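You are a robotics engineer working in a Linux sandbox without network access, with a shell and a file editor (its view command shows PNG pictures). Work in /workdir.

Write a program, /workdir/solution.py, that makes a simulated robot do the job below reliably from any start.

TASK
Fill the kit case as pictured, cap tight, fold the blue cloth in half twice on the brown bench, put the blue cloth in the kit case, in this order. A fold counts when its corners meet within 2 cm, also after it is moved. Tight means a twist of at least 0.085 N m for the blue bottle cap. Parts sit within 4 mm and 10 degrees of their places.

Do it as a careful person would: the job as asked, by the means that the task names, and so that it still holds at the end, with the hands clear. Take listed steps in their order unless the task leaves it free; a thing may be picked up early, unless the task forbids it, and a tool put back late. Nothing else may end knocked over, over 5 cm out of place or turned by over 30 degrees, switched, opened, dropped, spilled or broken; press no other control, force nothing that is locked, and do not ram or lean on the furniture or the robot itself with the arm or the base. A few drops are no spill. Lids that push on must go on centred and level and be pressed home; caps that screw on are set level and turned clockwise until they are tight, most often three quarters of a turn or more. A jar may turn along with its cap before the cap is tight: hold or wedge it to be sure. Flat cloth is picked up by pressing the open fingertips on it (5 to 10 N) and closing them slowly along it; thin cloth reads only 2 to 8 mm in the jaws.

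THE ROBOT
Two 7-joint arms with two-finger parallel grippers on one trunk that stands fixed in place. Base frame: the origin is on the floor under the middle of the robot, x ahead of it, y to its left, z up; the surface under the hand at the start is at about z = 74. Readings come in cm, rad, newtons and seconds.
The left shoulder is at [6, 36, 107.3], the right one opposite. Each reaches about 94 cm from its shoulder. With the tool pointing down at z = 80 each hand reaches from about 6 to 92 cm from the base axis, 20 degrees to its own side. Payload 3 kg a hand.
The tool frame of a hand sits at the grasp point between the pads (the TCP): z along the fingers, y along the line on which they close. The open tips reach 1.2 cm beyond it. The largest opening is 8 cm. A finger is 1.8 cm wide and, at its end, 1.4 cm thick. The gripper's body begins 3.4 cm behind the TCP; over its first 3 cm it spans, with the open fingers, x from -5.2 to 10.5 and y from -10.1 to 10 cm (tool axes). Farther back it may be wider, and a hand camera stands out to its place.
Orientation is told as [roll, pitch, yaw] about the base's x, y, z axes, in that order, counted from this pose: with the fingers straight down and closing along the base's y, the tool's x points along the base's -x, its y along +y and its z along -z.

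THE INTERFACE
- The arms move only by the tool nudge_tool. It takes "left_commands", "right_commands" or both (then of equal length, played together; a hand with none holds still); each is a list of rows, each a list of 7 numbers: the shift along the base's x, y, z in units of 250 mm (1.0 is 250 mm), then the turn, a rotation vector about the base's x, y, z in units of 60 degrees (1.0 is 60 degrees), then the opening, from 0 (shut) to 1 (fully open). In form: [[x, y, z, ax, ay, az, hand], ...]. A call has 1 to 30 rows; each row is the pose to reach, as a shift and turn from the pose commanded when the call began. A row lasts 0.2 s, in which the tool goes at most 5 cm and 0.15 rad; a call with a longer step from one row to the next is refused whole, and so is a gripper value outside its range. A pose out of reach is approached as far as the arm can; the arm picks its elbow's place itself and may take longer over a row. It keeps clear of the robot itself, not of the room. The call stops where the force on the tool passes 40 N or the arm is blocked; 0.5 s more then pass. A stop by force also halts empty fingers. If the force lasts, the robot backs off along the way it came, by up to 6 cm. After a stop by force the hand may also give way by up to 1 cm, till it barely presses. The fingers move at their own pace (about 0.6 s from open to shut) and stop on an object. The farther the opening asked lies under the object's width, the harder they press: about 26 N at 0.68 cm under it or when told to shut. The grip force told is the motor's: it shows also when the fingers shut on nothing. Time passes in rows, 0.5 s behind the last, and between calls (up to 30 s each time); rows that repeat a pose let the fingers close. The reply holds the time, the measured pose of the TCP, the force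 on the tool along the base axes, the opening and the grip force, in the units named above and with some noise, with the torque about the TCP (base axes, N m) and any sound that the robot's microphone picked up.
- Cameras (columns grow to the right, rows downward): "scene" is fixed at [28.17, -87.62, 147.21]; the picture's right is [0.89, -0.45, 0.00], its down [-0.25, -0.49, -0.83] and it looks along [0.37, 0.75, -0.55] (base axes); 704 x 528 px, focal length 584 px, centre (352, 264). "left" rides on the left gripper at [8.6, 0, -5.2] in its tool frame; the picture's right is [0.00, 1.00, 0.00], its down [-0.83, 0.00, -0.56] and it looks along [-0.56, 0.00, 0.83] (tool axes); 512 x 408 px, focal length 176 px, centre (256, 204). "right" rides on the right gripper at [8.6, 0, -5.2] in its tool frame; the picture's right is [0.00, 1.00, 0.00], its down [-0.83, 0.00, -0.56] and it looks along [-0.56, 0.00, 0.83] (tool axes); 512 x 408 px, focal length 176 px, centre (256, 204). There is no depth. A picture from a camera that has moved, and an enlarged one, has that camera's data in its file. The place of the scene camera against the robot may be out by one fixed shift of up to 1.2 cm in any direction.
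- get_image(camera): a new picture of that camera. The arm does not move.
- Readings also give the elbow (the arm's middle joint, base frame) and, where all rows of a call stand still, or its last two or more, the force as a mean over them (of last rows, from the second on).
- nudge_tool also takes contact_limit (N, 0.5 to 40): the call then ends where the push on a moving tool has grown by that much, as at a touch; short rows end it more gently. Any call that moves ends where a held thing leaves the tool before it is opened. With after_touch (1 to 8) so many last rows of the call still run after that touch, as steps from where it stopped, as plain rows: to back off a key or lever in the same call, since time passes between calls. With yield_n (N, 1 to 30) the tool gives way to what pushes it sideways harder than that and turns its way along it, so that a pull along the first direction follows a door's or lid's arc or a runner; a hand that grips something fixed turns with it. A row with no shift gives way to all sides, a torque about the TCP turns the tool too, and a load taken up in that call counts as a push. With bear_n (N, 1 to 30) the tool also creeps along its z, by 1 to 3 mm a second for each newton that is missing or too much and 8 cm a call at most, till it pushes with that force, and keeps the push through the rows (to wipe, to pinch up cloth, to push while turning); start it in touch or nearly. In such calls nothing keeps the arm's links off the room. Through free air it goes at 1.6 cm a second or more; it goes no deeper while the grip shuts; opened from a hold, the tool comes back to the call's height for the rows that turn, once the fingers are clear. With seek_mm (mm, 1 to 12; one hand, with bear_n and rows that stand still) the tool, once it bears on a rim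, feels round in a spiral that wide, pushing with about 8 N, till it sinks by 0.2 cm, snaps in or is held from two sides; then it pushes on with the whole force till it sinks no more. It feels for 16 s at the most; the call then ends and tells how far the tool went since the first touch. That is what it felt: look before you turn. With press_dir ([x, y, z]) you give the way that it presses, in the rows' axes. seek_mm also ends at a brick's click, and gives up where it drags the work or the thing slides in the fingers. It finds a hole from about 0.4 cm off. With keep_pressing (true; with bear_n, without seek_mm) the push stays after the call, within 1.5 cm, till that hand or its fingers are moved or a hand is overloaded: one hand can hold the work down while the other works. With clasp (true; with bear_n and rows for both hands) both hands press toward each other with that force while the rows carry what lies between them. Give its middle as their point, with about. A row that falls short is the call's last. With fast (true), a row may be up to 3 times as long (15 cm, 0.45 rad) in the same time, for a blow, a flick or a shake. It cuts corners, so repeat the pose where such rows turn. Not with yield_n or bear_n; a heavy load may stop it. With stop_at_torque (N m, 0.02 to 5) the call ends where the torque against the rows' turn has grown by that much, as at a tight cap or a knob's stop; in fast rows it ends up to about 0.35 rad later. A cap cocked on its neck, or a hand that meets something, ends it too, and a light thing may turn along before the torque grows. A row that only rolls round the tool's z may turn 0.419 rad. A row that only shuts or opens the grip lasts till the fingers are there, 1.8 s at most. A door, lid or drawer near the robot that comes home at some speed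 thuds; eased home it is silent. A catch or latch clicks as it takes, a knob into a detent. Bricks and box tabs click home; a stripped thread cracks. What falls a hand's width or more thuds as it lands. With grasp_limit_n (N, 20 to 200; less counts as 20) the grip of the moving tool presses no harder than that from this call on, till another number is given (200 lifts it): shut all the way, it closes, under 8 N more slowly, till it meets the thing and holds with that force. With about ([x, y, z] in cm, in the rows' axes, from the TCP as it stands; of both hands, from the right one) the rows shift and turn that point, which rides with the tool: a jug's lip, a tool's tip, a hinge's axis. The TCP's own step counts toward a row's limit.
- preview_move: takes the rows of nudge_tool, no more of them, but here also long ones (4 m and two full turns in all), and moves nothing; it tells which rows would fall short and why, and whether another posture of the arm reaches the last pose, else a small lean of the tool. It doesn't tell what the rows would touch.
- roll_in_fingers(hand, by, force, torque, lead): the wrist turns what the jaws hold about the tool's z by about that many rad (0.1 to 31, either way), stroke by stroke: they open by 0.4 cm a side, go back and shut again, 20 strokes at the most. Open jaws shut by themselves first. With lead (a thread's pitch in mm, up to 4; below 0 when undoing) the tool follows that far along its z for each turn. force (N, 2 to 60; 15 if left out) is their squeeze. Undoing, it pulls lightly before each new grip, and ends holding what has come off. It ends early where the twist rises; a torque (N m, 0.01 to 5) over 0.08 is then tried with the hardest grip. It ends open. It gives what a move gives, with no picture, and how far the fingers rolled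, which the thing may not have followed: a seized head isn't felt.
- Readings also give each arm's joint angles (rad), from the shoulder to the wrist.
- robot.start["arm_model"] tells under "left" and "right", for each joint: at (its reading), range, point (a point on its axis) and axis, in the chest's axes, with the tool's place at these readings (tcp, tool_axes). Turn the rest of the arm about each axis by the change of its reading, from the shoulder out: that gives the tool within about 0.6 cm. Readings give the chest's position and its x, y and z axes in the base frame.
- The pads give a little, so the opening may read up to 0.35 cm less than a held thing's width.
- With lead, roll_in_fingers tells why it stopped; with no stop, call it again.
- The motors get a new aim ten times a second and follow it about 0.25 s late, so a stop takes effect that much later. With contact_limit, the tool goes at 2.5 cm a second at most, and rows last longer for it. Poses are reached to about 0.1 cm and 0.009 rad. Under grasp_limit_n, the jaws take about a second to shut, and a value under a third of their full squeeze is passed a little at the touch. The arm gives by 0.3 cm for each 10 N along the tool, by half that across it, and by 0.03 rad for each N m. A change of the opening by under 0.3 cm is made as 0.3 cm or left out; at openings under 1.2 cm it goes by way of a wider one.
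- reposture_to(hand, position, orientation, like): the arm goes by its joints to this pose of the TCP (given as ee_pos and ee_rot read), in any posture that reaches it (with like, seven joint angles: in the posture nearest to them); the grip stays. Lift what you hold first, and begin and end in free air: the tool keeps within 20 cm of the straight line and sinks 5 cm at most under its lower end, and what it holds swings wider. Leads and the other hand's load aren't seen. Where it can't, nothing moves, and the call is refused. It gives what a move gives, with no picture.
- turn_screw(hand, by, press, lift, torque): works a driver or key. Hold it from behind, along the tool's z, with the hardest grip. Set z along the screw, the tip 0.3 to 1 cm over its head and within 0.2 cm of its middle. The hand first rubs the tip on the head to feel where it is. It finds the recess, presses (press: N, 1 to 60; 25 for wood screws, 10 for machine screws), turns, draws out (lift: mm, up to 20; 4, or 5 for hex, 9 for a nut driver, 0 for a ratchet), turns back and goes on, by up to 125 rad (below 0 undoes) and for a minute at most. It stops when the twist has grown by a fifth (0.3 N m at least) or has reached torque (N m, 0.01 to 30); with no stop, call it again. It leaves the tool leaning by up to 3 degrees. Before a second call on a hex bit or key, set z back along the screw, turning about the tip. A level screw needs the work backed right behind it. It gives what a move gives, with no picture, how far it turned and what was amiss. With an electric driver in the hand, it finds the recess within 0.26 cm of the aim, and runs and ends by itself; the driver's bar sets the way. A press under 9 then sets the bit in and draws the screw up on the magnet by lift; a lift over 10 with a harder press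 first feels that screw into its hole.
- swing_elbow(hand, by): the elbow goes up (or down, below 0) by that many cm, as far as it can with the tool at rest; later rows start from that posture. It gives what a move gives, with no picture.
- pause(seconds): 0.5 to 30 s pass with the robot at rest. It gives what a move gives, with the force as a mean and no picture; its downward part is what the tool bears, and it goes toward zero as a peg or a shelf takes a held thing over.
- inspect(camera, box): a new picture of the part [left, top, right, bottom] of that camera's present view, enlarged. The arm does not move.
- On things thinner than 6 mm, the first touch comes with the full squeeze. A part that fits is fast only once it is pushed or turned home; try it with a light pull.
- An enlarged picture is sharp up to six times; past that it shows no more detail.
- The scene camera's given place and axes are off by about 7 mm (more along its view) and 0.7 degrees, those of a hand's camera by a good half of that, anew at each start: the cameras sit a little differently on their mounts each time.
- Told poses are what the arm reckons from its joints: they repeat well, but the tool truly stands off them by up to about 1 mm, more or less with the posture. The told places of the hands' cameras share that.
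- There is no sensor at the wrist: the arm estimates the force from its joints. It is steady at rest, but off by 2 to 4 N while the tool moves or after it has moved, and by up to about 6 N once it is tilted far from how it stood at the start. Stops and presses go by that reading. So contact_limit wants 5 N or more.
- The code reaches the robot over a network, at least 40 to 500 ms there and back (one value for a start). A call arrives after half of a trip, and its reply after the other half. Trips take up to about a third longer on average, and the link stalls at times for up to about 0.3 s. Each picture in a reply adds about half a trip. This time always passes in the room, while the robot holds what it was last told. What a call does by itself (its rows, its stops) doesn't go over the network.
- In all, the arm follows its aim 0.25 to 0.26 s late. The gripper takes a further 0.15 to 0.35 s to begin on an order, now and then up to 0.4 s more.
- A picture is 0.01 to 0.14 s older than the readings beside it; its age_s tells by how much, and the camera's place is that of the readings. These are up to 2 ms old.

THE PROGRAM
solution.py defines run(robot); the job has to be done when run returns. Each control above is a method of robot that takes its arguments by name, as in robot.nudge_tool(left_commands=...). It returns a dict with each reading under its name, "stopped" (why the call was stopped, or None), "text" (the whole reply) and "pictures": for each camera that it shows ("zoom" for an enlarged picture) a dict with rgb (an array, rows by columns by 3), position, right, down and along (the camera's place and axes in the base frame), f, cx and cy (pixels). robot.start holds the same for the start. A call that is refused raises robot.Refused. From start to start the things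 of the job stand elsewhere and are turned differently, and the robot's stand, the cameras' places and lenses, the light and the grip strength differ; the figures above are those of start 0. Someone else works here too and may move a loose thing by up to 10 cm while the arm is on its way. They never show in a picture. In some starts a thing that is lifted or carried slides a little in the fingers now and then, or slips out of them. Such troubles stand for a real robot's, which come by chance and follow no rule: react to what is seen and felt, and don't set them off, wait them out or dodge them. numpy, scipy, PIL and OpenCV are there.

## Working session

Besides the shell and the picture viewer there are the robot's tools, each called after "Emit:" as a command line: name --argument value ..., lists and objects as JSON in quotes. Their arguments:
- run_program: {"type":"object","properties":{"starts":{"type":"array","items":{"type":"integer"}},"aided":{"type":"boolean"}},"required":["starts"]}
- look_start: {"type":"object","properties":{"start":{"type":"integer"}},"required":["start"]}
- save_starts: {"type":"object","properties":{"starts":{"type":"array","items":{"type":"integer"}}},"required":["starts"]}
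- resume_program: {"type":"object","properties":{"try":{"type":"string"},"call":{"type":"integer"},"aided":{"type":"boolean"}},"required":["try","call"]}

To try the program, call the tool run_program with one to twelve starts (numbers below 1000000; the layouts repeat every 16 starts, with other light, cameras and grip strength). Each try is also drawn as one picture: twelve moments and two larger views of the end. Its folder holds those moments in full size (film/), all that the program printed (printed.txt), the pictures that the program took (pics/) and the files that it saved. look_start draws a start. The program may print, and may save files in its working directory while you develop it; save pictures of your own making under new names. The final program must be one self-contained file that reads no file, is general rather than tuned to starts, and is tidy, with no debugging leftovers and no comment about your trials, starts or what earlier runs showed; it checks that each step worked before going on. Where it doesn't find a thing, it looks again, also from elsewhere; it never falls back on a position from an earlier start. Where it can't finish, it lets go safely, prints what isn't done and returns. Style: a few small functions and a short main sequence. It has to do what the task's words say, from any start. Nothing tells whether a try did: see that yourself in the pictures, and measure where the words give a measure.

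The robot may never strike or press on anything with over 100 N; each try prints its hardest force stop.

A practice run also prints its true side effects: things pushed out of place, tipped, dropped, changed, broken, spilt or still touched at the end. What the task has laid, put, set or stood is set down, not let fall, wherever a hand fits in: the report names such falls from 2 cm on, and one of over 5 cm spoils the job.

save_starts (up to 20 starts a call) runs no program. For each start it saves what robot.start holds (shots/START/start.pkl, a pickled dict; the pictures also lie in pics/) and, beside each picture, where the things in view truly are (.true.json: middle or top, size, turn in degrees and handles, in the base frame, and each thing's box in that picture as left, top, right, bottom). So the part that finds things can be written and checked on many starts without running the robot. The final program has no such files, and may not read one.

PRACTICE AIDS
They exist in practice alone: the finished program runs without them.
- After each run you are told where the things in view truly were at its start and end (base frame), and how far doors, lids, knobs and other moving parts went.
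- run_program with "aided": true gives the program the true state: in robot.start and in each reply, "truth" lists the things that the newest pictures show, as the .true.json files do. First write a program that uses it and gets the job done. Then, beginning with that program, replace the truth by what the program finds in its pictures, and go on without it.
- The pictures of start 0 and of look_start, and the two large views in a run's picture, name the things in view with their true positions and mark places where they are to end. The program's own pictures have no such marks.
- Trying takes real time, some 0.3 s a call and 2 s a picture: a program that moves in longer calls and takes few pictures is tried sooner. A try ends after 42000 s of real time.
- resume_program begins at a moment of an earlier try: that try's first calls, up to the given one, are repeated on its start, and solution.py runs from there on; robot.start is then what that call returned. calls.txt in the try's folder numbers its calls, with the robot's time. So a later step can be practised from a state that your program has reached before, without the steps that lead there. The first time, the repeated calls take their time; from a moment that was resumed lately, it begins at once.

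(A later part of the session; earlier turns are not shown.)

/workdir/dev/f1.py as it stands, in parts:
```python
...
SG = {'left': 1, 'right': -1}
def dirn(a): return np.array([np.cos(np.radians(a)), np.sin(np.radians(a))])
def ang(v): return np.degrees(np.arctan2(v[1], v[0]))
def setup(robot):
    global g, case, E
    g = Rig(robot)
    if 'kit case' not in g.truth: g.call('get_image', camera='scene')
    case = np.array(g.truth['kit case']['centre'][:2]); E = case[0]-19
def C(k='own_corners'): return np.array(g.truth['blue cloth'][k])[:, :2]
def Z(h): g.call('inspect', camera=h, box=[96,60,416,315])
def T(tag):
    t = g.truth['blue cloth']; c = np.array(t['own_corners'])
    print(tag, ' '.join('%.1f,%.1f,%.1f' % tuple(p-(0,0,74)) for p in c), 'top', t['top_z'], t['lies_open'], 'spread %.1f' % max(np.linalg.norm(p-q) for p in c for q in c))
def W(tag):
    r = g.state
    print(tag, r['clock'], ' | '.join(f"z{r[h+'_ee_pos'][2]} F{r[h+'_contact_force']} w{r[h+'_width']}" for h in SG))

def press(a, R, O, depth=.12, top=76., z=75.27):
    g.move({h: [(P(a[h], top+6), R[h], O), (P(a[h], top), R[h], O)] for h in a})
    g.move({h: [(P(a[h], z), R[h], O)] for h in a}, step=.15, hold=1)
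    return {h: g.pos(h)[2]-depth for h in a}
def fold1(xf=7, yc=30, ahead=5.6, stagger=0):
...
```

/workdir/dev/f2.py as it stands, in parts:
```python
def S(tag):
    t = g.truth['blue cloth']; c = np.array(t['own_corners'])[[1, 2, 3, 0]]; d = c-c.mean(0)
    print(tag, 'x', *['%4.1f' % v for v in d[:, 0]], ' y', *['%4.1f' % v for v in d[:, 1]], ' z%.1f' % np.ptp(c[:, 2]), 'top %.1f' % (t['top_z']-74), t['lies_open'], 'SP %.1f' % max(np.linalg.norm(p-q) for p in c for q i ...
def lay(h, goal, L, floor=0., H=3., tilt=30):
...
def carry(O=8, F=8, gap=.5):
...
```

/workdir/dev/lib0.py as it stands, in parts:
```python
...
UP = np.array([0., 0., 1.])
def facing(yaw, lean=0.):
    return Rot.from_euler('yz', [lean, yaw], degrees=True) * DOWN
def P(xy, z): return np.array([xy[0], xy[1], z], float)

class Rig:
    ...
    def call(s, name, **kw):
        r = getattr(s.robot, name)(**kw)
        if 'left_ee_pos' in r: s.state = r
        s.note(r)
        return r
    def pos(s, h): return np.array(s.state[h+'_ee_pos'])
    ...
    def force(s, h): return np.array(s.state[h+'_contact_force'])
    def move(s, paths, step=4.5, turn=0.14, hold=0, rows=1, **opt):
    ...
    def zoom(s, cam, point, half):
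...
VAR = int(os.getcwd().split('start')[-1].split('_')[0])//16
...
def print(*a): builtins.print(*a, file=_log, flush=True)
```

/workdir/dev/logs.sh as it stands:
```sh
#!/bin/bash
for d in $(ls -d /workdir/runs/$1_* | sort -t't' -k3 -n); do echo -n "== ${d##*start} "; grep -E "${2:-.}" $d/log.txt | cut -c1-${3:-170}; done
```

```bash
cd /workdir; dev/logs.sh 020 "variant|f1err|fold2|carry|STOP|SHORT|shut|lost" 110
```

```text
== 0 variant (5, 4.6, 8, 8, 5)
f1err [-0.9  0.1] [-0.5  1.1]
shut w0.19 F4 drawn [-2.4  1.9  0.9 -0.4]
fold2 x  0.3  1.4 -0.9 -1.0  y  0.3 -7.7  6.8  0.6  z0.7 top 4.4 0.26 SP 14.7
shut w0.53 F8
carry x -2.2  3.8  2.4 -3.8  y -5.7  5.0  7.0 -6.2  z4.3 top 4.5 0.27 SP 15.1
== 16 variant (5, 4.6, 14, 8, 10)
f1err [0.6 0.4] [0.3 1.1]
shut w0.20 F7 drawn [-2.7  2.1  0.8 -0.7]
fold2 x  0.6  1.5 -1.8 -0.4  y  0.2 -8.3  7.2  0.8  z1.4 top 4.4 0.27 SP 15.8
shut w0.88 F7
carry x -0.4  2.1  0.1 -1.9  y -5.8  5.7  6.1 -6.1  z0.4 top 4.3 0.33 SP 12.5
== 32 variant (5, 8, 8, 8, 10)
f1err [-1.2 -0.5] [0.3 0. ]
shut w0.23 F4 drawn [-3.8  4.1  3.5 -1.6]
fold2 x -0.0 -0.9  2.3 -1.3  y -1.3 -1.1  2.6 -0.1  z0.3 top 3.2 0.28 SP 4.9
shut w0.46 F7
carry x -0.2 -0.8  2.4 -1.5  y -1.1 -0.8  2.4 -0.5  z0.2 top 4.5 0.24 SP 4.9
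== 48 variant (5, 8, 14, 8, 5)
f1err [-1.1 -0.5] [0.2 0.2]
shut w0.26 F8 drawn [-3.7  4.   3.5 -2. ]
fold2 x -0.0 -0.1  1.2 -1.0  y -1.3 -0.7  2.3 -0.2  z0.2 top 2.7 0.27 SP 3.8
shut w1.02 F4
carry x  1.2  0.2  0.6 -1.9  y  1.2 -0.4  1.1 -1.8  z0.2 top 4.6 0.24 SP 4.4
== 64 variant (7.5, 4.6, 8, 8, 5)
f1err [0.4 0. ] [0.5 0.8]
shut w0.18 F6 drawn [-2.1  1.7  0.6 -0.5]
fold2 x -5.9  4.4  7.8 -6.4  y -2.3 -3.1  7.0 -1.5  z0.4 top 4.2 0.34 SP 16.6
shut w0.18 F7
carry x -3.5  7.0  3.5 -6.8  y  1.1 11.3  4.9 -17.3  z0.5 top 3.8 0.41 SP 31.8
== 80 variant (7.5, 4.6, 14, 8, 10)
f1err [-1.3 -0.8] [ 0.8 -0.2]
shut w0.46 F11 drawn [-1.9  1.8  0.8 -0.6]
fold2 x -6.5  5.0  8.1 -6.5  y -2.8 -3.3  7.5 -1.3  z0.2 top 4.2 0.35 SP 17.9
shut w0.51 F8
carry x -5.5  3.0  8.8 -6.4  y -6.0  5.8  6.0 -5.9  z3.1 top 4.6 0.31 SP 19.6
== 96 variant (7.5, 8, 8, 8, 10)
f1err [-0.7 -0.4] [0.5 0.4]
shut w0.23 F5 drawn [-3.   3.2  2.3 -1.4]
fold2 x -0.1  0.8  0.2 -1.0  y -1.7  0.7  1.3 -0.4  z0.4 top 2.6 0.27 SP 3.0
shut w0.40 F7
carry x  0.7  1.0  0.2 -1.9  y -1.1  1.1  1.3 -1.2  z0.3 top 5.9 0.2 SP 3.7
== 112 variant (7.5, 8, 14, 8, 5)
f1err [-0.9 -0.5] [0.2 0.3]
shut w0.53 F9 drawn [-3.   3.1  2.2 -1.9]
fold2 x -0.7  0.7  0.9 -1.0  y -1.9  0.6  1.6 -0.3  z0.1 top 3.3 0.28 SP 3.8
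shut w0.74 F7
carry x -0.4  1.0  0.7 -1.5  y -1.5  1.2  1.5 -1.2  z0.1 top 3.6 0.25 SP 3.5
== 128 variant (10, 4.6, 8, 6.5, 5)
f1err [-1.2 -0.4] [0.5 0. ]
shut w0.17 F5 drawn [-1.2  1.2  0.2 -0.3]
fold2 x -6.6  6.8  4.6 -4.8  y -1.9 -0.9  4.2 -1.2  z1.6 top 4.7 0.31 SP 13.5
shut w0.20 F5
carry x  0.5  5.8  0.5 -7.0  y  2.1  3.4  2.1 -7.7  z2.7 top 4.8 0.24 SP 17.0
== 144 variant (10, 4.6, 14, 6.5, 10)
f1err [-1.2 -0.3] [-0.2  0.4]
shut w0.18 F11 drawn [-1.   1.7  0.4 -0.2]
fold2 x -6.3  4.1  8.5 -6.4  y -0.8 -4.1  4.6  0.1  z0.9 top 3.7 0.31 SP 15.8
shut w0.55 F7
carry x -7.8  8.0  6.4 -6.8  y -2.7  4.7  3.5 -5.4  z2.5 top 4.6 0.27 SP 18.1
== 160 variant (10, 8, 8, 6.5, 10)
f1err [-0.5 -0.3] [0.5 0.5]
shut w0.23 F7 drawn [-2.5  2.6  1.9 -1. ]
fold2 x -0.2  0.9  0.5 -1.2  y -1.3  0.6  1.4 -0.8  z0.5 top 2.8 0.28 SP 2.9
shut w0.45 F9
carry x  0.5  1.2 -0.2 -1.7  y -0.7  1.1  0.8 -1.3  z0.5 top 4.9 0.21 SP 3.8
== 176 variant (10, 8, 14, 6.5, 5)
f1err [-1.  -0.8] [ 1.  -0.2]
shut w0.28 F11 drawn [-1.8  3.3  2.6 -2. ]
fold2 x -0.3  0.2  0.6 -0.4  y -1.5  0.1  0.8  0.6  z0.1 top 2.8 0.26 SP 2.5
shut w0.48 F5
carry x -0.1 -0.1  0.9 -0.8  y -0.3  0.2  0.2 -0.1  z0.1 top 3.8 0.25 SP 1.7
```

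```bash
cd /workdir; ls; ls dev; cat dev/lib0.py; cat dev/f1.py; cat dev/f2.py; cat dev/e6.py
```

```text
dev
pics
runs
shots
solution.py
start0
tmp
e1.py
e2.py
e3.py
e4.py
e5.py
e6.py
e_head.py
f1.py
f2.py
film.py
lib0.py
logs.sh
multi.py
sheet.py
table.py
import time, json
import numpy as np, cv2
from scipy.spatial.transform import Rotation as Rot

DOWN = Rot.from_matrix(np.diag([-1., 1., -1.]))
UP = np.array([0., 0., 1.])
def facing(yaw, lean=0.):
    return Rot.from_euler('yz', [lean, yaw], degrees=True) * DOWN
def P(xy, z): return np.array([xy[0], xy[1], z], float)

class Rig:
    def __init__(s, robot):
        s.robot, s.state = robot, robot.start
        s.opening = {h: (0. if s.state[h+'_finger_force'] > 5 else s.state[h+'_width']) for h in ('left', 'right')}
        s.truth = {}
        s.aim = {h: (s.pos(h), s.rot(h)) for h in s.opening}
        s.note(robot.start)
    def note(s, r):
        for t in r.get('truth') or []:
            if 'centre' in t: s.truth[t['name']] = t
    def call(s, name, **kw):
        r = getattr(s.robot, name)(**kw)
        if 'left_ee_pos' in r: s.state = r
        s.note(r)
        return r
    def pos(s, h): return np.array(s.state[h+'_ee_pos'])
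    def rot(s, h): return Rot.from_euler('xyz', s.state[h+'_ee_rot']) * DOWN
    def force(s, h): return np.array(s.state[h+'_contact_force'])
    def move(s, paths, step=4.5, turn=0.14, hold=0, rows=1, **opt):
        tracks = {h: [(*s.aim[h], s.opening[h])] for h in paths}
        for i in range(len(next(iter(paths.values())))):
            goals = {h: tuple(a if b is None else b for a, b in zip(tracks[h][-1], paths[h][i])) for h in paths}
            n = rows
            for h, (p, r, o) in goals.items():
                p0, r0, _ = tracks[h][-1]
                n = max(n, np.linalg.norm(p-p0)/step, (r*r0.inv()).magnitude()/turn)
            n = int(np.ceil(n))
            for h, (p, r, o) in goals.items():
                p0, r0, o0 = tracks[h][-1]
                rv = (r*r0.inv()).as_rotvec()
                tracks[h] += [(p0+(p-p0)*k/n, Rot.from_rotvec(rv*k/n)*r0, o0+(o-o0)*k/n) for k in range(1, n+1)]
        for h in tracks: tracks[h] += [tracks[h][-1]]*hold
        N = len(next(iter(tracks.values())))
        for a in range(0, N-1, 30):
            cmd = {}
            for h, t in tracks.items():
                p0, r0, _ = t[a]
                cmd[h+'_commands'] = [[*map(float, (p-p0)/25), *map(float, (r*r0.inv()).as_rotvec()/(np.pi/3)), float(np.clip(o/8, 0, 1))] for p, r, o in t[a+1:a+31]]
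                s.opening[h] = t[min(a+30, N-1)][2]; s.aim[h] = t[min(a+30, N-1)][:2]
            r = s.call('nudge_tool', **cmd, **opt)
            miss = max(np.linalg.norm(s.pos(h)-t[min(a+30, N-1)][0]) for h, t in tracks.items())
            if miss > .6 and not r['stopped'] and not opt: print('SHORT %.1f' % miss, s.extra())
            if r['stopped'] or 'bear_n' in opt or 'out of reach' in r['text']:
                for h in tracks: s.aim[h] = (s.pos(h), s.rot(h))
            if r['stopped']:
                print('STOP', r['clock'], r['stopped'].replace('the force on the tool passed its limit','FORCE')[:110]); break
        return r
    def go(s, h, p=None, r=None, o=None, **opt):
        return s.move({h: [(p, r, o)]}, **opt)
    def extra(s):
        known = ('_ee_', '_contact', '_moment', '_width', '_finger', '_joint', '_elbow', 'chest', 'clock', 'joints allow', 'stops so', '_mean')
        return [l[:260] for l in s.state['text'].split('\n') if not any(k in l.split(':')[0] for k in known)]
    def show(s, tag, hands=('left', 'right')):
        r = s.state
        known = ('_ee_', '_contact', '_moment', '_width', '_finger', '_joint', '_elbow', 'chest', 'clock', 'joints allow', 'stopped', 'stops so', '_mean')
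        extra = [l for l in r['text'].split('\n') if not any(k in l.split(':')[0] for k in known)]
        print(tag, r['clock'], ' | '.join(f"{h[0]} {r[h+'_ee_pos']} F{r[h+'_contact_force']} w{r[h+'_width']} g{r[h+'_finger_force']}" for h in hands), (r['stopped'] or '')[:90], extra or '')
    def zoom(s, cam, point, half):
        c = s.robot.start['pictures'].get(cam) if cam == 'scene' else None
        if c is None:
            if not hasattr(s, 'sc'): s.sc = s.call('get_image', camera='scene')['pictures']['scene']
            c = s.sc
        d = np.asarray(point)-c['position']; z = d@c['along']
        u, v, w = c['cx']+c['f']*(d@c['right'])/z, c['cy']+c['f']*(d@c['down'])/z, max(59, c['f']*half/z)
        return s.call('inspect', camera=cam, box=[int(max(0,u-w)), int(max(0,v-.75*w)), int(min(704,u+w)), int(min(528,v+.75*w))])

import os, builtins
VAR = int(os.getcwd().split('start')[-1].split('_')[0])//16
_log = open('log.txt', 'w')
def print(*a): builtins.print(*a, file=_log, flush=True)
X, Y = np.array([1., 0]), np.array([0, 1.])
SG = {'left': 1, 'right': -1}
def dirn(a): return np.array([np.cos(np.radians(a)), np.sin(np.radians(a))])
def ang(v): return np.degrees(np.arctan2(v[1], v[0]))
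def setup(robot):
    global g, case, E
    g = Rig(robot)
    if 'kit case' not in g.truth: g.call('get_image', camera='scene')
    case = np.array(g.truth['kit case']['centre'][:2]); E = case[0]-19
def C(k='own_corners'): return np.array(g.truth['blue cloth'][k])[:, :2]
def Z(h): g.call('inspect', camera=h, box=[96,60,416,315])
def T(tag):
    t = g.truth['blue cloth']; c = np.array(t['own_corners'])
    print(tag, ' '.join('%.1f,%.1f,%.1f' % tuple(p-(0,0,74)) for p in c), 'top', t['top_z'], t['lies_open'], 'spread %.1f' % max(np.linalg.norm(p-q) for p in c for q in c))
def W(tag):
    r = g.state
    print(tag, r['clock'], ' | '.join(f"z{r[h+'_ee_pos'][2]} F{r[h+'_contact_force']} w{r[h+'_width']}" for h in SG))

def press(a, R, O, depth=.12, top=76., z=75.27):
    g.move({h: [(P(a[h], top+6), R[h], O), (P(a[h], top), R[h], O)] for h in a})
    g.move({h: [(P(a[h], z), R[h], O)] for h in a}, step=.15, hold=1)
    return {h: g.pos(h)[2]-depth for h in a}
def fold1(xf=7, yc=30, ahead=5.6, stagger=0):
    e, O, s = -0.4, 4.5, 2.5
    nl, nr, fr, fl = C()
    v = (nl-nr)/np.linalg.norm(nl-nr); u = np.array([v[1], -v[0]]); y = ang(u)
    R = {h: facing(y-90*SG[h]) for h in SG}
    a = {'left': nl+(e+O/2)*u-s*v, 'right': nr+(e+O/2)*u+s*v}
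    g.move({h: [(P(a[h], 95), R[h], O)] for h in a})
    z = press(a, R, O)
    g.move({h: [(P(a[h], z[h]), None, O)]+[(P(a[h]+u*O/2*k/10, z[h]), None, O*(1-k/10)) for k in range(1, 11)] for h in a}, hold=3)
    L = 27.2; half = np.linalg.norm(a['left']-a['right'])/2; m0 = (a['left']+a['right'])/2+u*O/2
    def pair(pts, o=0, **kw):
        g.move({h: [(P(m+sg*half*dirn(yy+90), 75.3+z), Rot.from_euler('yz', [t, yy], degrees=True)*facing(-90*sg), o) for m, z, yy, t in pts] for h, sg in SG.items()}, **kw)
    m1 = np.array([E+xf-2, case[1]+yc])
    pair([(m0,3,y,0), (m0+4*u,15,y,0), (m0+4*u,L+1.5,y,0), (m1, L+1.5, 0, 0)], step=2.5, hold=3)
    if min(g.state[h+'_width'] for h in a) < .12: W('lost'); return False
    pair([(m1+2*X,L,0,0), (m1+11*X,L-4,0,0), (m1+24*X,L-17,0,0)], step=2)
    g.call('get_image', camera='left'); c = C()
    H = 3.
    yy = ang(c[3]-c[2])-90; m2 = (c[2]+c[3])/2+ahead*X+stagger*Y
    pair([(m2+x*X, z, yy, t) for x, z, t in [(8,7.5,15),(3,5,30),(0,H,30)]], step=1.5)
    pair([(m2-3*X, H, yy, 30)], o=6, rows=2, hold=2)
    pair([(m2-3*X, 12, yy, 0)], o=6, step=2)
    g.call('get_image', camera='left'); T('fold1')
    return True
def S(tag):
    t = g.truth['blue cloth']; c = np.array(t['own_corners'])[[1, 2, 3, 0]]; d = c-c.mean(0)
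    print(tag, 'x', *['%4.1f' % v for v in d[:, 0]], ' y', *['%4.1f' % v for v in d[:, 1]], ' z%.1f' % np.ptp(c[:, 2]), 'top %.1f' % (t['top_z']-74), t['lies_open'], 'SP %.1f' % max(np.linalg.norm(p-q) for p in c for q in c))
def lay(h, goal, L, floor=0., H=3., tilt=30):
    R = lambda t: Rot.from_euler('x', t, degrees=True)*facing(0)
    end = goal+Y*(7.5-L-.3)
    g.move({h: [(P(end+Y*y, 75.3+floor+z), R(t), 0) for y, z, t in [(24, L+3, 0)]]}, step=2, hold=3)
    g.zoom('scene', g.pos(h)-8*UP, 15)
    g.move({h: [(P(end+Y*y, 75.3+floor+z), R(t), 0) for y, z, t in [(20, L+.5, 0), (11, L-4, 0), (2, H, tilt), (0, H, tilt)]]}, step=1.5)
    g.move({h: [(P(end-3*Y, 75.3+floor+H), None, 6)]}, rows=2, hold=2)
    g.move({h: [(P(end-4*Y, 84), None, 6), (P(goal+3*X, 88), R(0), 8)]}, step=2)
    g.call('get_image', camera=h)
def fold2(s=7, O=8, F=8):
    h = 'right'
    c = C(); v = c[0]+c[3]-c[1]-c[2]; v /= np.linalg.norm(v); u = np.array([v[1], -v[0]]); y = ang(u)
    a = c.mean(0)+s*u
    print('f1err', (c[0]-c[3]).round(1), (c[1]-c[2]).round(1))
    g.move({'left': [(P((E+15, 50), 100), facing(0), 8)], h: [(P(a-10*v, 88), facing(y), O)]})
    z = press({h: a}, {h: facing(y)}, O, F*.032, top=76.3, z=75.3)[h]
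    g.move({h: [(P(a, z), None, O)]+[(P(a, z), None, O*(1-k/14)) for k in range(1, 15)]}, hold=2); Z(h)
    print('shut w%.2f F%.0f' % (g.state[h+'_width'], g.force(h)[2]), 'drawn', ((C()-c)@v).round(1))
    L = 15.15-O/2
    g.move({h: [(P(a, 78.3), None, 0), (P(a, 75.3+L+3), None, 0)]}, step=2)
    lay(h, np.array([c.mean(0)[0]+7.5, case[1]+32])+X*(s-7.5), L); S('fold2')
def carry(O=8, F=8, gap=.5):
    h = 'right'
    k = C('corners'); o = np.argsort(k[:, 1]); v = k[o[2:]].mean(0)-k[o[:2]].mean(0); v /= np.linalg.norm(v); y = ang(v)-90
    a = k[o[:2]].mean(0)+v*(O/2-gap)
    z = press({h: a}, {h: facing(y)}, O, F*.032, top=76.5, z=75.35)[h]
    g.move({h: [(P(a, z), None, O)]+[(P(a+v*O/2*k/14, z), None, O*(1-k/14)) for k in range(1, 15)]}, hold=3); Z(h)
    print('shut w%.2f F%.0f' % (g.state[h+'_width'], g.force(h)[2]))
    a = a+v*O/2
    L = np.linalg.norm(k[o[2:]].mean(0)-a)
    g.move({h: [(P(a, 78.3), None, 0), (P(a, 75.3+L+6), None, 0)]}, step=2)
    R = lambda t: Rot.from_euler('x', t, degrees=True)*facing(0)
    end = case-(3, 0)+Y*(7.5-L-.3); H = 3.4
    g.move({h: [(P(end+Y*y, 75.3+z), R(t), 0) for y, z, t in [(L+2.5, L+5, 0), (L+1, L+1.5, 0), (3, H+1, 20), (0, H, 30)]]}, step=1.5)
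    g.move({h: [(P(end-3*Y, 75.3+H), None, 6)]}, rows=2, hold=2)
    g.move({h: [(P(end-4*Y, 84), None, 6), (P(case, 88), R(0), 8)]}, step=2)
    g.call('get_image', camera=h); S('carry')
def run(robot):
    setup(robot)
    print('variant', VARS[VAR])
    if fold1(): fold2(*VARS[VAR][:3]); carry(*VARS[VAR][3:])
VARS = [(s, O, F, O3, F3) for (s, O3) in ((5, 8), (7.5, 8), (10, 6.5)) for O, F, F3 in ((4.6, 8, 5), (4.6, 14, 10), (8, 8, 10), (8, 14, 5))]
```

```bash
cd /workdir; cat dev/logs.sh dev/sheet.py dev/multi.py dev/film.py dev/table.py; ls runs 2>/dev/null | tail -30; ls -d */ 
```

```text
#!/bin/bash
for d in $(ls -d /workdir/runs/$1_* | sort -t't' -k3 -n); do echo -n "== ${d##*start} "; grep -E "${2:-.}" $d/log.txt | cut -c1-${3:-170}; done
import sys, glob, cv2, numpy as np
run=sorted(glob.glob(f'/workdir/runs/{sys.argv[1]}*'))[-1]
pat=sys.argv[2] if len(sys.argv)>2 else ''
cols=int(sys.argv[3]) if len(sys.argv)>3 else 3
W=int(sys.argv[4]) if len(sys.argv)>4 else 1400//cols
fs=sorted(glob.glob(run+'/pics/*.png'))
if '-' in pat:
    a,b=map(int,pat.split('-')); fs=[f for f in fs if a<=int(f.split('/')[-1][:3])<=b]
elif ',' in pat:
    ids=[int(x) for x in pat.split(',') if x]; fs=[f for f in fs if int(f.split('/')[-1][:3]) in ids]
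else: fs=[f for f in fs if pat in f.split('/')[-1] and not f.split('/')[-1].startswith('000')]
ims=[]
for f in fs:
    im=cv2.resize(cv2.imread(f),(W,W*3//4),interpolation=cv2.INTER_AREA); cv2.putText(im,f.split('/')[-1][:-4],(3,14),0,.5,(0,255,255),1); ims.append(im)
while len(ims)%cols: ims.append(np.zeros_like(ims[0]))
cv2.imwrite('/workdir/tmp/a.png',np.vstack([np.hstack(ims[i:i+cols]) for i in range(0,len(ims),cols)]))
print(run,len(fs))
import sys, glob, cv2, numpy as np
runs=sorted(glob.glob(f'/workdir/runs/{sys.argv[1]}*'),key=lambda r:int(r.split('start')[-1].split('_')[0]))
W=int(sys.argv[2]); sel=eval(sys.argv[3]) if len(sys.argv)>3 else None
rows=[]
for run in runs:
    fs=[f for f in sorted(glob.glob(run+'/pics/*.png')) if not f.split('/')[-1].startswith('000')]
    if sel: fs=[fs[i] for i in sel if -len(fs)<=i<len(fs)]
    ims=[]
    for f in fs:
        im=cv2.resize(cv2.imread(f),(W,W*3//4),interpolation=cv2.INTER_AREA); cv2.putText(im,run.split('start')[-1]+':'+f.split('/')[-1][:-4],(3,14),0,.5,(0,255,255),1); ims.append(im)
    rows.append(ims)
n=max(map(len,rows))
cv2.imwrite('/workdir/tmp/a.png',np.vstack([np.hstack(r+[np.zeros((W*3//4,W,3),np.uint8)]*(n-len(r))) for r in rows]))
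import sys, glob, cv2, numpy as np
run=sorted(glob.glob(f'/workdir/runs/{sys.argv[1]}'))[-1]
fs=sorted(glob.glob(run+'/film/*'))
sel=eval(sys.argv[2]); W=int(sys.argv[3]) if len(sys.argv)>3 else 460
ims=[]
for i in sel:
    im=cv2.resize(cv2.imread(fs[i]),(W,W*3//4),interpolation=cv2.INTER_AREA); cv2.putText(im,fs[i].split('/')[-1],(3,14),0,.5,(0,255,255),1); ims.append(im)
cols=min(3,len(ims))
while len(ims)%cols: ims.append(np.zeros_like(ims[0]))
cv2.imwrite('/workdir/tmp/a.png',np.vstack([np.hstack(ims[i:i+cols]) for i in range(0,len(ims),cols)]))
import json,glob,numpy as np
def truth(s):
    T={}
    for f in glob.glob(f'/workdir/shots/{s}/pics/*.true.json'):
        for t in json.load(open(f))['things']:
            if 'centre' in t: T[t['name']]=t
    return T
if __name__=='__main__':
  for s in range(16):
    T=truth(s)
    print(s,' '.join('%s(%.0f,%.0f)'%(n.split()[-1],*T[n]['centre'][:2]) if n in T else n.split()[-1]+'(?)' for n in ['kit case','blue cloth','silver dip bottle','blue bottle cap','red polish pot','white pot lid','round brush']))
015_start9
016_start0
016_start16
017_start0
017_start16
017_start30
017_start32
017_start44
017_start9
018_start14
018_start30
018_start46
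019_start0
019_start16
019_start32
019_start48
019_start64
019_start80
020_start0
020_start112
020_start128
020_start144
020_start16
020_start160
020_start176
020_start32
020_start48
020_start64
020_start80
020_start96
dev/
pics/
runs/
shots/
start0/
tmp/
```

```bash
cd /workdir; dev/logs.sh 020 "variant|f1err|shut|fold2|carry|STOP" 200; python3 dev/sheet.py 020_start176 "" 3; ls runs/020_start176 runs/020_start176/*
```

```text
== 0 variant (5, 4.6, 8, 8, 5)
f1err [-0.9  0.1] [-0.5  1.1]
shut w0.19 F4 drawn [-2.4  1.9  0.9 -0.4]
fold2 x  0.3  1.4 -0.9 -1.0  y  0.3 -7.7  6.8  0.6  z0.7 top 4.4 0.26 SP 14.7
shut w0.53 F8
carry x -2.2  3.8  2.4 -3.8  y -5.7  5.0  7.0 -6.2  z4.3 top 4.5 0.27 SP 15.1
== 16 variant (5, 4.6, 14, 8, 10)
f1err [0.6 0.4] [0.3 1.1]
shut w0.20 F7 drawn [-2.7  2.1  0.8 -0.7]
fold2 x  0.6  1.5 -1.8 -0.4  y  0.2 -8.3  7.2  0.8  z1.4 top 4.4 0.27 SP 15.8
shut w0.88 F7
carry x -0.4  2.1  0.1 -1.9  y -5.8  5.7  6.1 -6.1  z0.4 top 4.3 0.33 SP 12.5
== 32 variant (5, 8, 8, 8, 10)
f1err [-1.2 -0.5] [0.3 0. ]
shut w0.23 F4 drawn [-3.8  4.1  3.5 -1.6]
fold2 x -0.0 -0.9  2.3 -1.3  y -1.3 -1.1  2.6 -0.1  z0.3 top 3.2 0.28 SP 4.9
shut w0.46 F7
carry x -0.2 -0.8  2.4 -1.5  y -1.1 -0.8  2.4 -0.5  z0.2 top 4.5 0.24 SP 4.9
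== 48 variant (5, 8, 14, 8, 5)
f1err [-1.1 -0.5] [0.2 0.2]
shut w0.26 F8 drawn [-3.7  4.   3.5 -2. ]
fold2 x -0.0 -0.1  1.2 -1.0  y -1.3 -0.7  2.3 -0.2  z0.2 top 2.7 0.27 SP 3.8
shut w1.02 F4
carry x  1.2  0.2  0.6 -1.9  y  1.2 -0.4  1.1 -1.8  z0.2 top 4.6 0.24 SP 4.4
== 64 variant (7.5, 4.6, 8, 8, 5)
f1err [0.4 0. ] [0.5 0.8]
shut w0.18 F6 drawn [-2.1  1.7  0.6 -0.5]
fold2 x -5.9  4.4  7.8 -6.4  y -2.3 -3.1  7.0 -1.5  z0.4 top 4.2 0.34 SP 16.6
shut w0.18 F7
carry x -3.5  7.0  3.5 -6.8  y  1.1 11.3  4.9 -17.3  z0.5 top 3.8 0.41 SP 31.8
== 80 variant (7.5, 4.6, 14, 8, 10)
f1err [-1.3 -0.8] [ 0.8 -0.2]
shut w0.46 F11 drawn [-1.9  1.8  0.8 -0.6]
fold2 x -6.5  5.0  8.1 -6.5  y -2.8 -3.3  7.5 -1.3  z0.2 top 4.2 0.35 SP 17.9
shut w0.51 F8
carry x -5.5  3.0  8.8 -6.4  y -6.0  5.8  6.0 -5.9  z3.1 top 4.6 0.31 SP 19.6
== 96 variant (7.5, 8, 8, 8, 10)
f1err [-0.7 -0.4] [0.5 0.4]
shut w0.23 F5 drawn [-3.   3.2  2.3 -1.4]
fold2 x -0.1  0.8  0.2 -1.0  y -1.7  0.7  1.3 -0.4  z0.4 top 2.6 0.27 SP 3.0
shut w0.40 F7
carry x  0.7  1.0  0.2 -1.9  y -1.1  1.1  1.3 -1.2  z0.3 top 5.9 0.2 SP 3.7
== 112 variant (7.5, 8, 14, 8, 5)
f1err [-0.9 -0.5] [0.2 0.3]
shut w0.53 F9 drawn [-3.   3.1  2.2 -1.9]
fold2 x -0.7  0.7  0.9 -1.0  y -1.9  0.6  1.6 -0.3  z0.1 top 3.3 0.28 SP 3.8
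shut w0.74 F7
carry x -0.4  1.0  0.7 -1.5  y -1.5  1.2  1.5 -1.2  z0.1 top 3.6 0.25 SP 3.5
== 128 variant (10, 4.6, 8, 6.5, 5)
f1err [-1.2 -0.4] [0.5 0. ]
shut w0.17 F5 drawn [-1.2  1.2  0.2 -0.3]
fold2 x -6.6  6.8  4.6 -4.8  y -1.9 -0.9  4.2 -1.2  z1.6 top 4.7 0.31 SP 13.5
shut w0.20 F5
carry x  0.5  5.8  0.5 -7.0  y  2.1  3.4  2.1 -7.7  z2.7 top 4.8 0.24 SP 17.0
== 144 variant (10, 4.6, 14, 6.5, 10)
f1err [-1.2 -0.3] [-0.2  0.4]
shut w0.18 F11 drawn [-1.   1.7  0.4 -0.2]
fold2 x -6.3  4.1  8.5 -6.4  y -0.8 -4.1  4.6  0.1  z0.9 top 3.7 0.31 SP 15.8
shut w0.55 F7
carry x -7.8  8.0  6.4 -6.8  y -2.7  4.7  3.5 -5.4  z2.5 top 4.6 0.27 SP 18.1
== 160 variant (10, 8, 8, 6.5, 10)
f1err [-0.5 -0.3] [0.5 0.5]
shut w0.23 F7 drawn [-2.5  2.6  1.9 -1. ]
fold2 x -0.2  0.9  0.5 -1.2  y -1.3  0.6  1.4 -0.8  z0.5 top 2.8 0.28 SP 2.9
shut w0.45 F9
carry x  0.5  1.2 -0.2 -1.7  y -0.7  1.1  0.8 -1.3  z0.5 top 4.9 0.21 SP 3.8
== 176 variant (10, 8, 14, 6.5, 5)
f1err [-1.  -0.8] [ 1.  -0.2]
shut w0.28 F11 drawn [-1.8  3.3  2.6 -2. ]
fold2 x -0.3  0.2  0.6 -0.4  y -1.5  0.1  0.8  0.6  z0.1 top 2.8 0.26 SP 2.5
shut w0.48 F5
carry x -0.1 -0.1  0.9 -0.8  y -0.3  0.2  0.2 -0.1  z0.1 top 3.8 0.25 SP 1.7
/workdir/runs/020_start176 7
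runs/020_start176/calls.txt
runs/020_start176/film.png
runs/020_start176/log.txt
runs/020_start176/printed.txt
runs/020_start176/solution.py

runs/020_start176:
calls.txt
film
film.png
log.txt
pics
printed.txt
solution.py

runs/020_start176/film:
00_0s.png
01_7s.png
02_15s.png
03_23s.png
04_30s.png
05_43s.png
06_49s.png
07_56s.png
08_62s.png
09_69s.png
10_75s.png
11_79s.png

runs/020_start176/pics:
000_left.json
000_left.png
000_right.json
000_right.png
000_scene.json
000_scene.png
009_left.json
009_left.png
014_left.json
014_left.png
021_zoom.json
021_zoom.png
025_zoom.json
025_zoom.png
030_right.json
030_right.png
035_zoom.json
035_zoom.png
042_right.json
042_right.png
```

View /workdir/tmp/a.png

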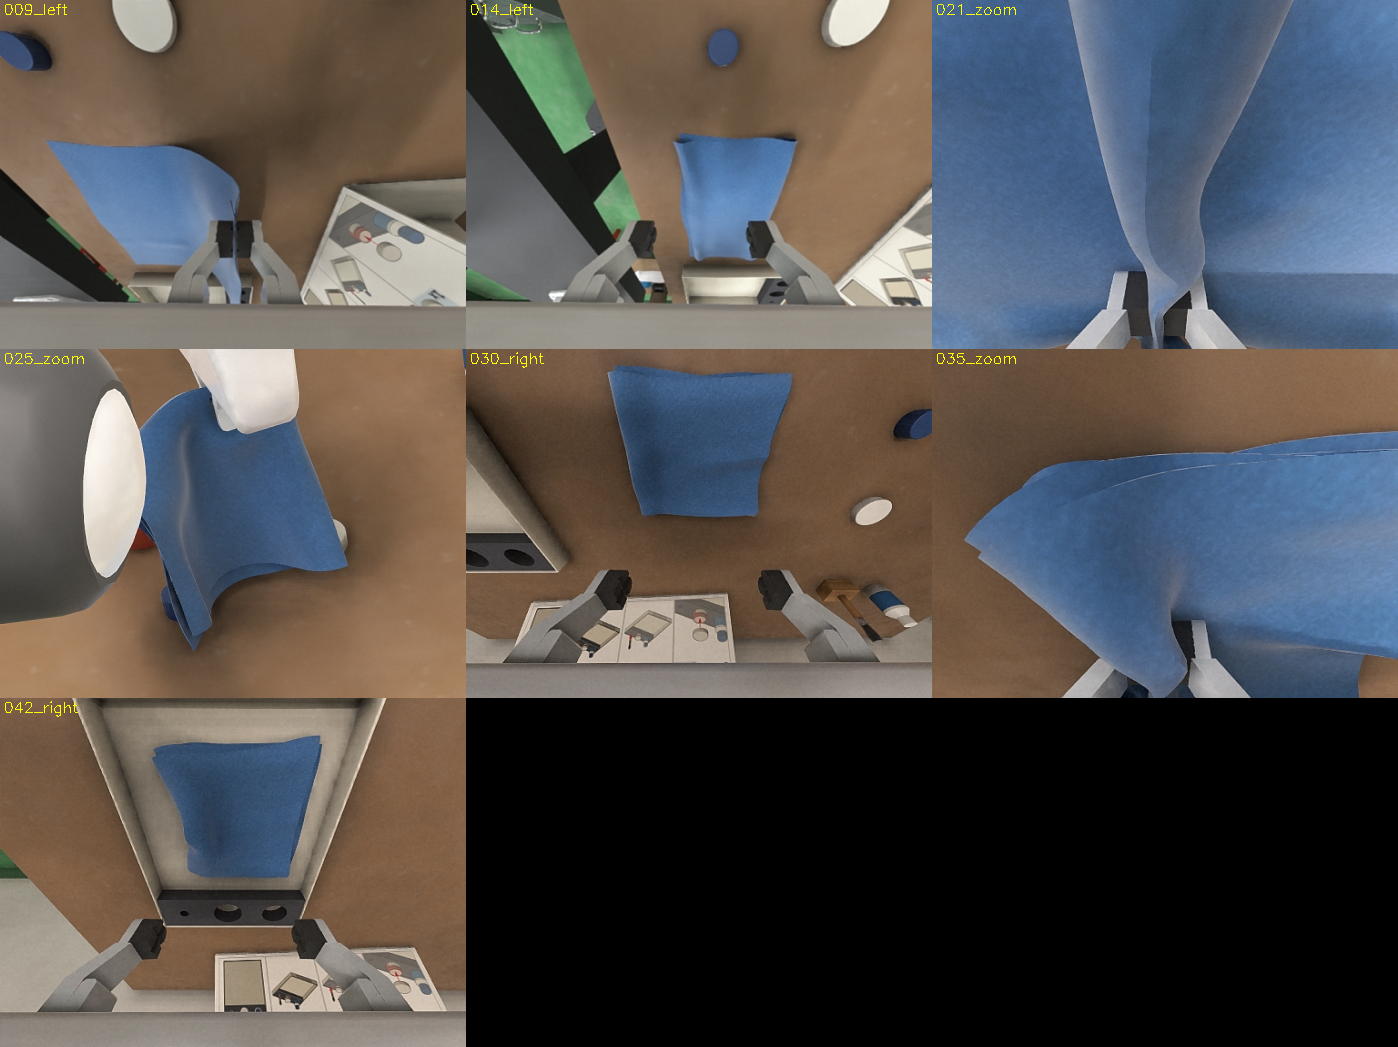

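View /workdir/start0/pics/000_scene.png

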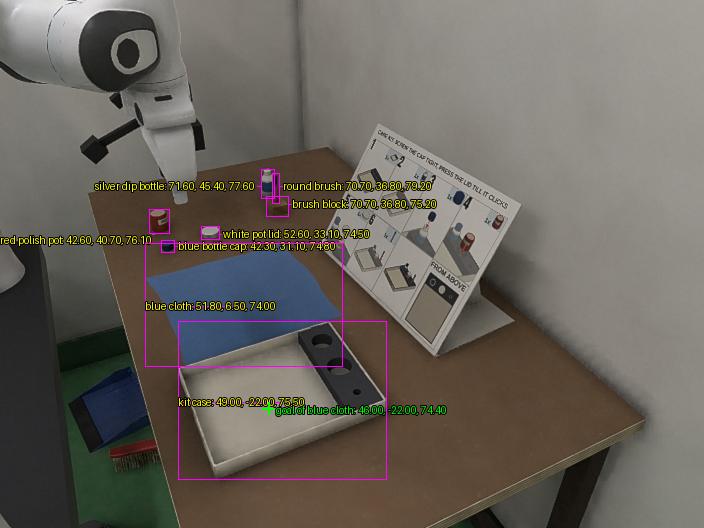

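```bash
cd /workdir/dev; cat > f3.py <<'EOF'
def fold1m(O=5, half=8.5, squeeze=0, bias=0.):
    nl, nr, fr, fl = c = C()
    v = (nl-nr)/np.linalg.norm(nl-nr); u = np.array([v[1], -v[0]]); y = ang(u)
    R = {h: facing(y-90*SG[h]) for h in SG}
    m0 = c.mean(0)-bias*u
    a = {h: m0+SG[h]*half*v for h in SG}
    g.move({h: [(P(a[h], 95), R[h], O)] for h in a})
    z = press(a, R, O)
    g.move({h: [(P(a[h], z[h]), None, O)]+[(P(a[h], z[h]), None, O*(1-k/10)) for k in range(1, 11)] for h in a}, hold=3)
    L = 15.15-O/2
    def pair(pts, o=0, half=half, **kw):
        g.move({h: [(P(m+sg*half*dirn(yy+90), 75.3+z), Rot.from_euler('yz', [t, yy], degrees=True)*facing(-90*sg), o) for m, z, yy, t in pts] for h, sg in SG.items()}, **kw)
    end = np.array([E+22, case[1]+30]); H = 2.5
    pair([(m0,3,y,0), (m0,L+3,y,0), (end-22*X, L+3, 0, 0)], step=2, hold=3)
    W('hang'); g.zoom('scene', (g.pos('left')+g.pos('right'))/2-8*UP, 22)
    pair([(end-x*X, z, 0, t) for x, z, t in [(19,L+.5,0),(11,L-4,0),(2,H,30),(0,H,30)]], step=1.5)
    if squeeze: pair([(end, H, 0, 30)], half=half-squeeze/2, step=1)
    pair([(end+3*X, H, 0, 30)], o=6, half=half-squeeze/2, rows=2, hold=2)
    pair([(end+3*X, 8, 0, 30), (end-10*X, 12, 0, 0)], o=6, step=2)
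    g.call('get_image', camera='left'); T('fold1')
    return True
def fold2p(pre=None, s=7, O=8, depth=.25, bias=.3):
    h = 'right'
    c = C(); v = c[0]+c[3]-c[1]-c[2]; v /= np.linalg.norm(v); u = np.array([v[1], -v[0]]); y = ang(u)
    m = c.mean(0)+bias*v
    print('f1err', (c[0]-c[3]).round(1), (c[1]-c[2]).round(1))
    g.move({'left': [(P((E+15, 50), 100), facing(0), 8)], h: [(P(m+s*u-10*v, 88), facing(y), O)]})
    if pre:
        s0, O0, O1, lift = pre
        a = m+s0*u
        z = press({h: a}, {h: facing(y)}, O0, .25, top=76.3, z=75.3)[h]
        g.move({h: [(P(a, z), None, O0)]+[(P(a, z), None, O0+(O1-O0)*k/12) for k in range(1, 13)]}, hold=2)
        if lift: g.move({h: [(P(a, z+lift), None, O1), (P(a, z+1), None, O1)]}, step=1)
        g.move({h: [(P(a, z+1.2), None, O1), (P(a, z+1.2), None, 8), (P(a, 81), None, 8)]}, rows=2); Z(h)
        print('pre drawn', ((C()-c)@v).round(1))
    a = m+s*u
    z = press({h: a}, {h: facing(y)}, O, depth, top=76.3, z=75.3)[h]
    g.move({h: [(P(a, z), None, O)]+[(P(a, z), None, O*(1-k/14)) for k in range(1, 15)]}, hold=2); Z(h)
    print('shut w%.2f F%.0f' % (g.state[h+'_width'], g.force(h)[2]), 'drawn', ((C()-c)@v).round(1))
    L = 15.15-4
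    g.move({h: [(P(a, 78.3), None, 0), (P(a, 75.3+L+3), None, 0)]}, step=2)
    lay(h, np.array([c.mean(0)[0]+7.5, case[1]+32])+X*(s-7.5), L); S('fold2')
EOF
cat > e7.py <<'EOF'
def run(robot):
    setup(robot)
    f1, f2, f3 = VARS[VAR]
    print('variant', VARS[VAR])
    if (fold1m(*f1) if f1 else fold1()): fold2p(*f2); carry(*f3)
A, B, Cc = (13.5, 8, 3, 0), (13.5, 6, 0, 3), (13.5, 8, 0, 3)
VARS = [(None, (A, 7.5, 8, .25), (5, 4)), (None, (B, 7.5, 8, .1), (5, 4)), (None, (Cc, 7.5, 8, -.2), (5.5, 4)), (None, (None, 12, 8, .4), (5.5, 4)),
        ((5,), (A, 7.5, 8, .25), (4.5, 4)), ((5,), (B, 7.5, 8, .1), (4.5, 4)), ((5,), (Cc, 7.5, 8, -.2), (5, 4)), ((5,), (None, 12, 8, .4), (5, 4)),
        ((5, 9, 4), (None, 7.5, 8, .25), (5.5, 4)), ((5, 10, 7), (None, 7.5, 8, .1), (5.5, 4)), ((6,), (None, 7.5, 8, .25), (6.5, 4)), ((6,), (A, 7.5, 6, .12), (6.5, 4))]
EOF
cat lib0.py f1.py f2.py f3.py e7.py > ../solution.py
```

```text
(no output)
```

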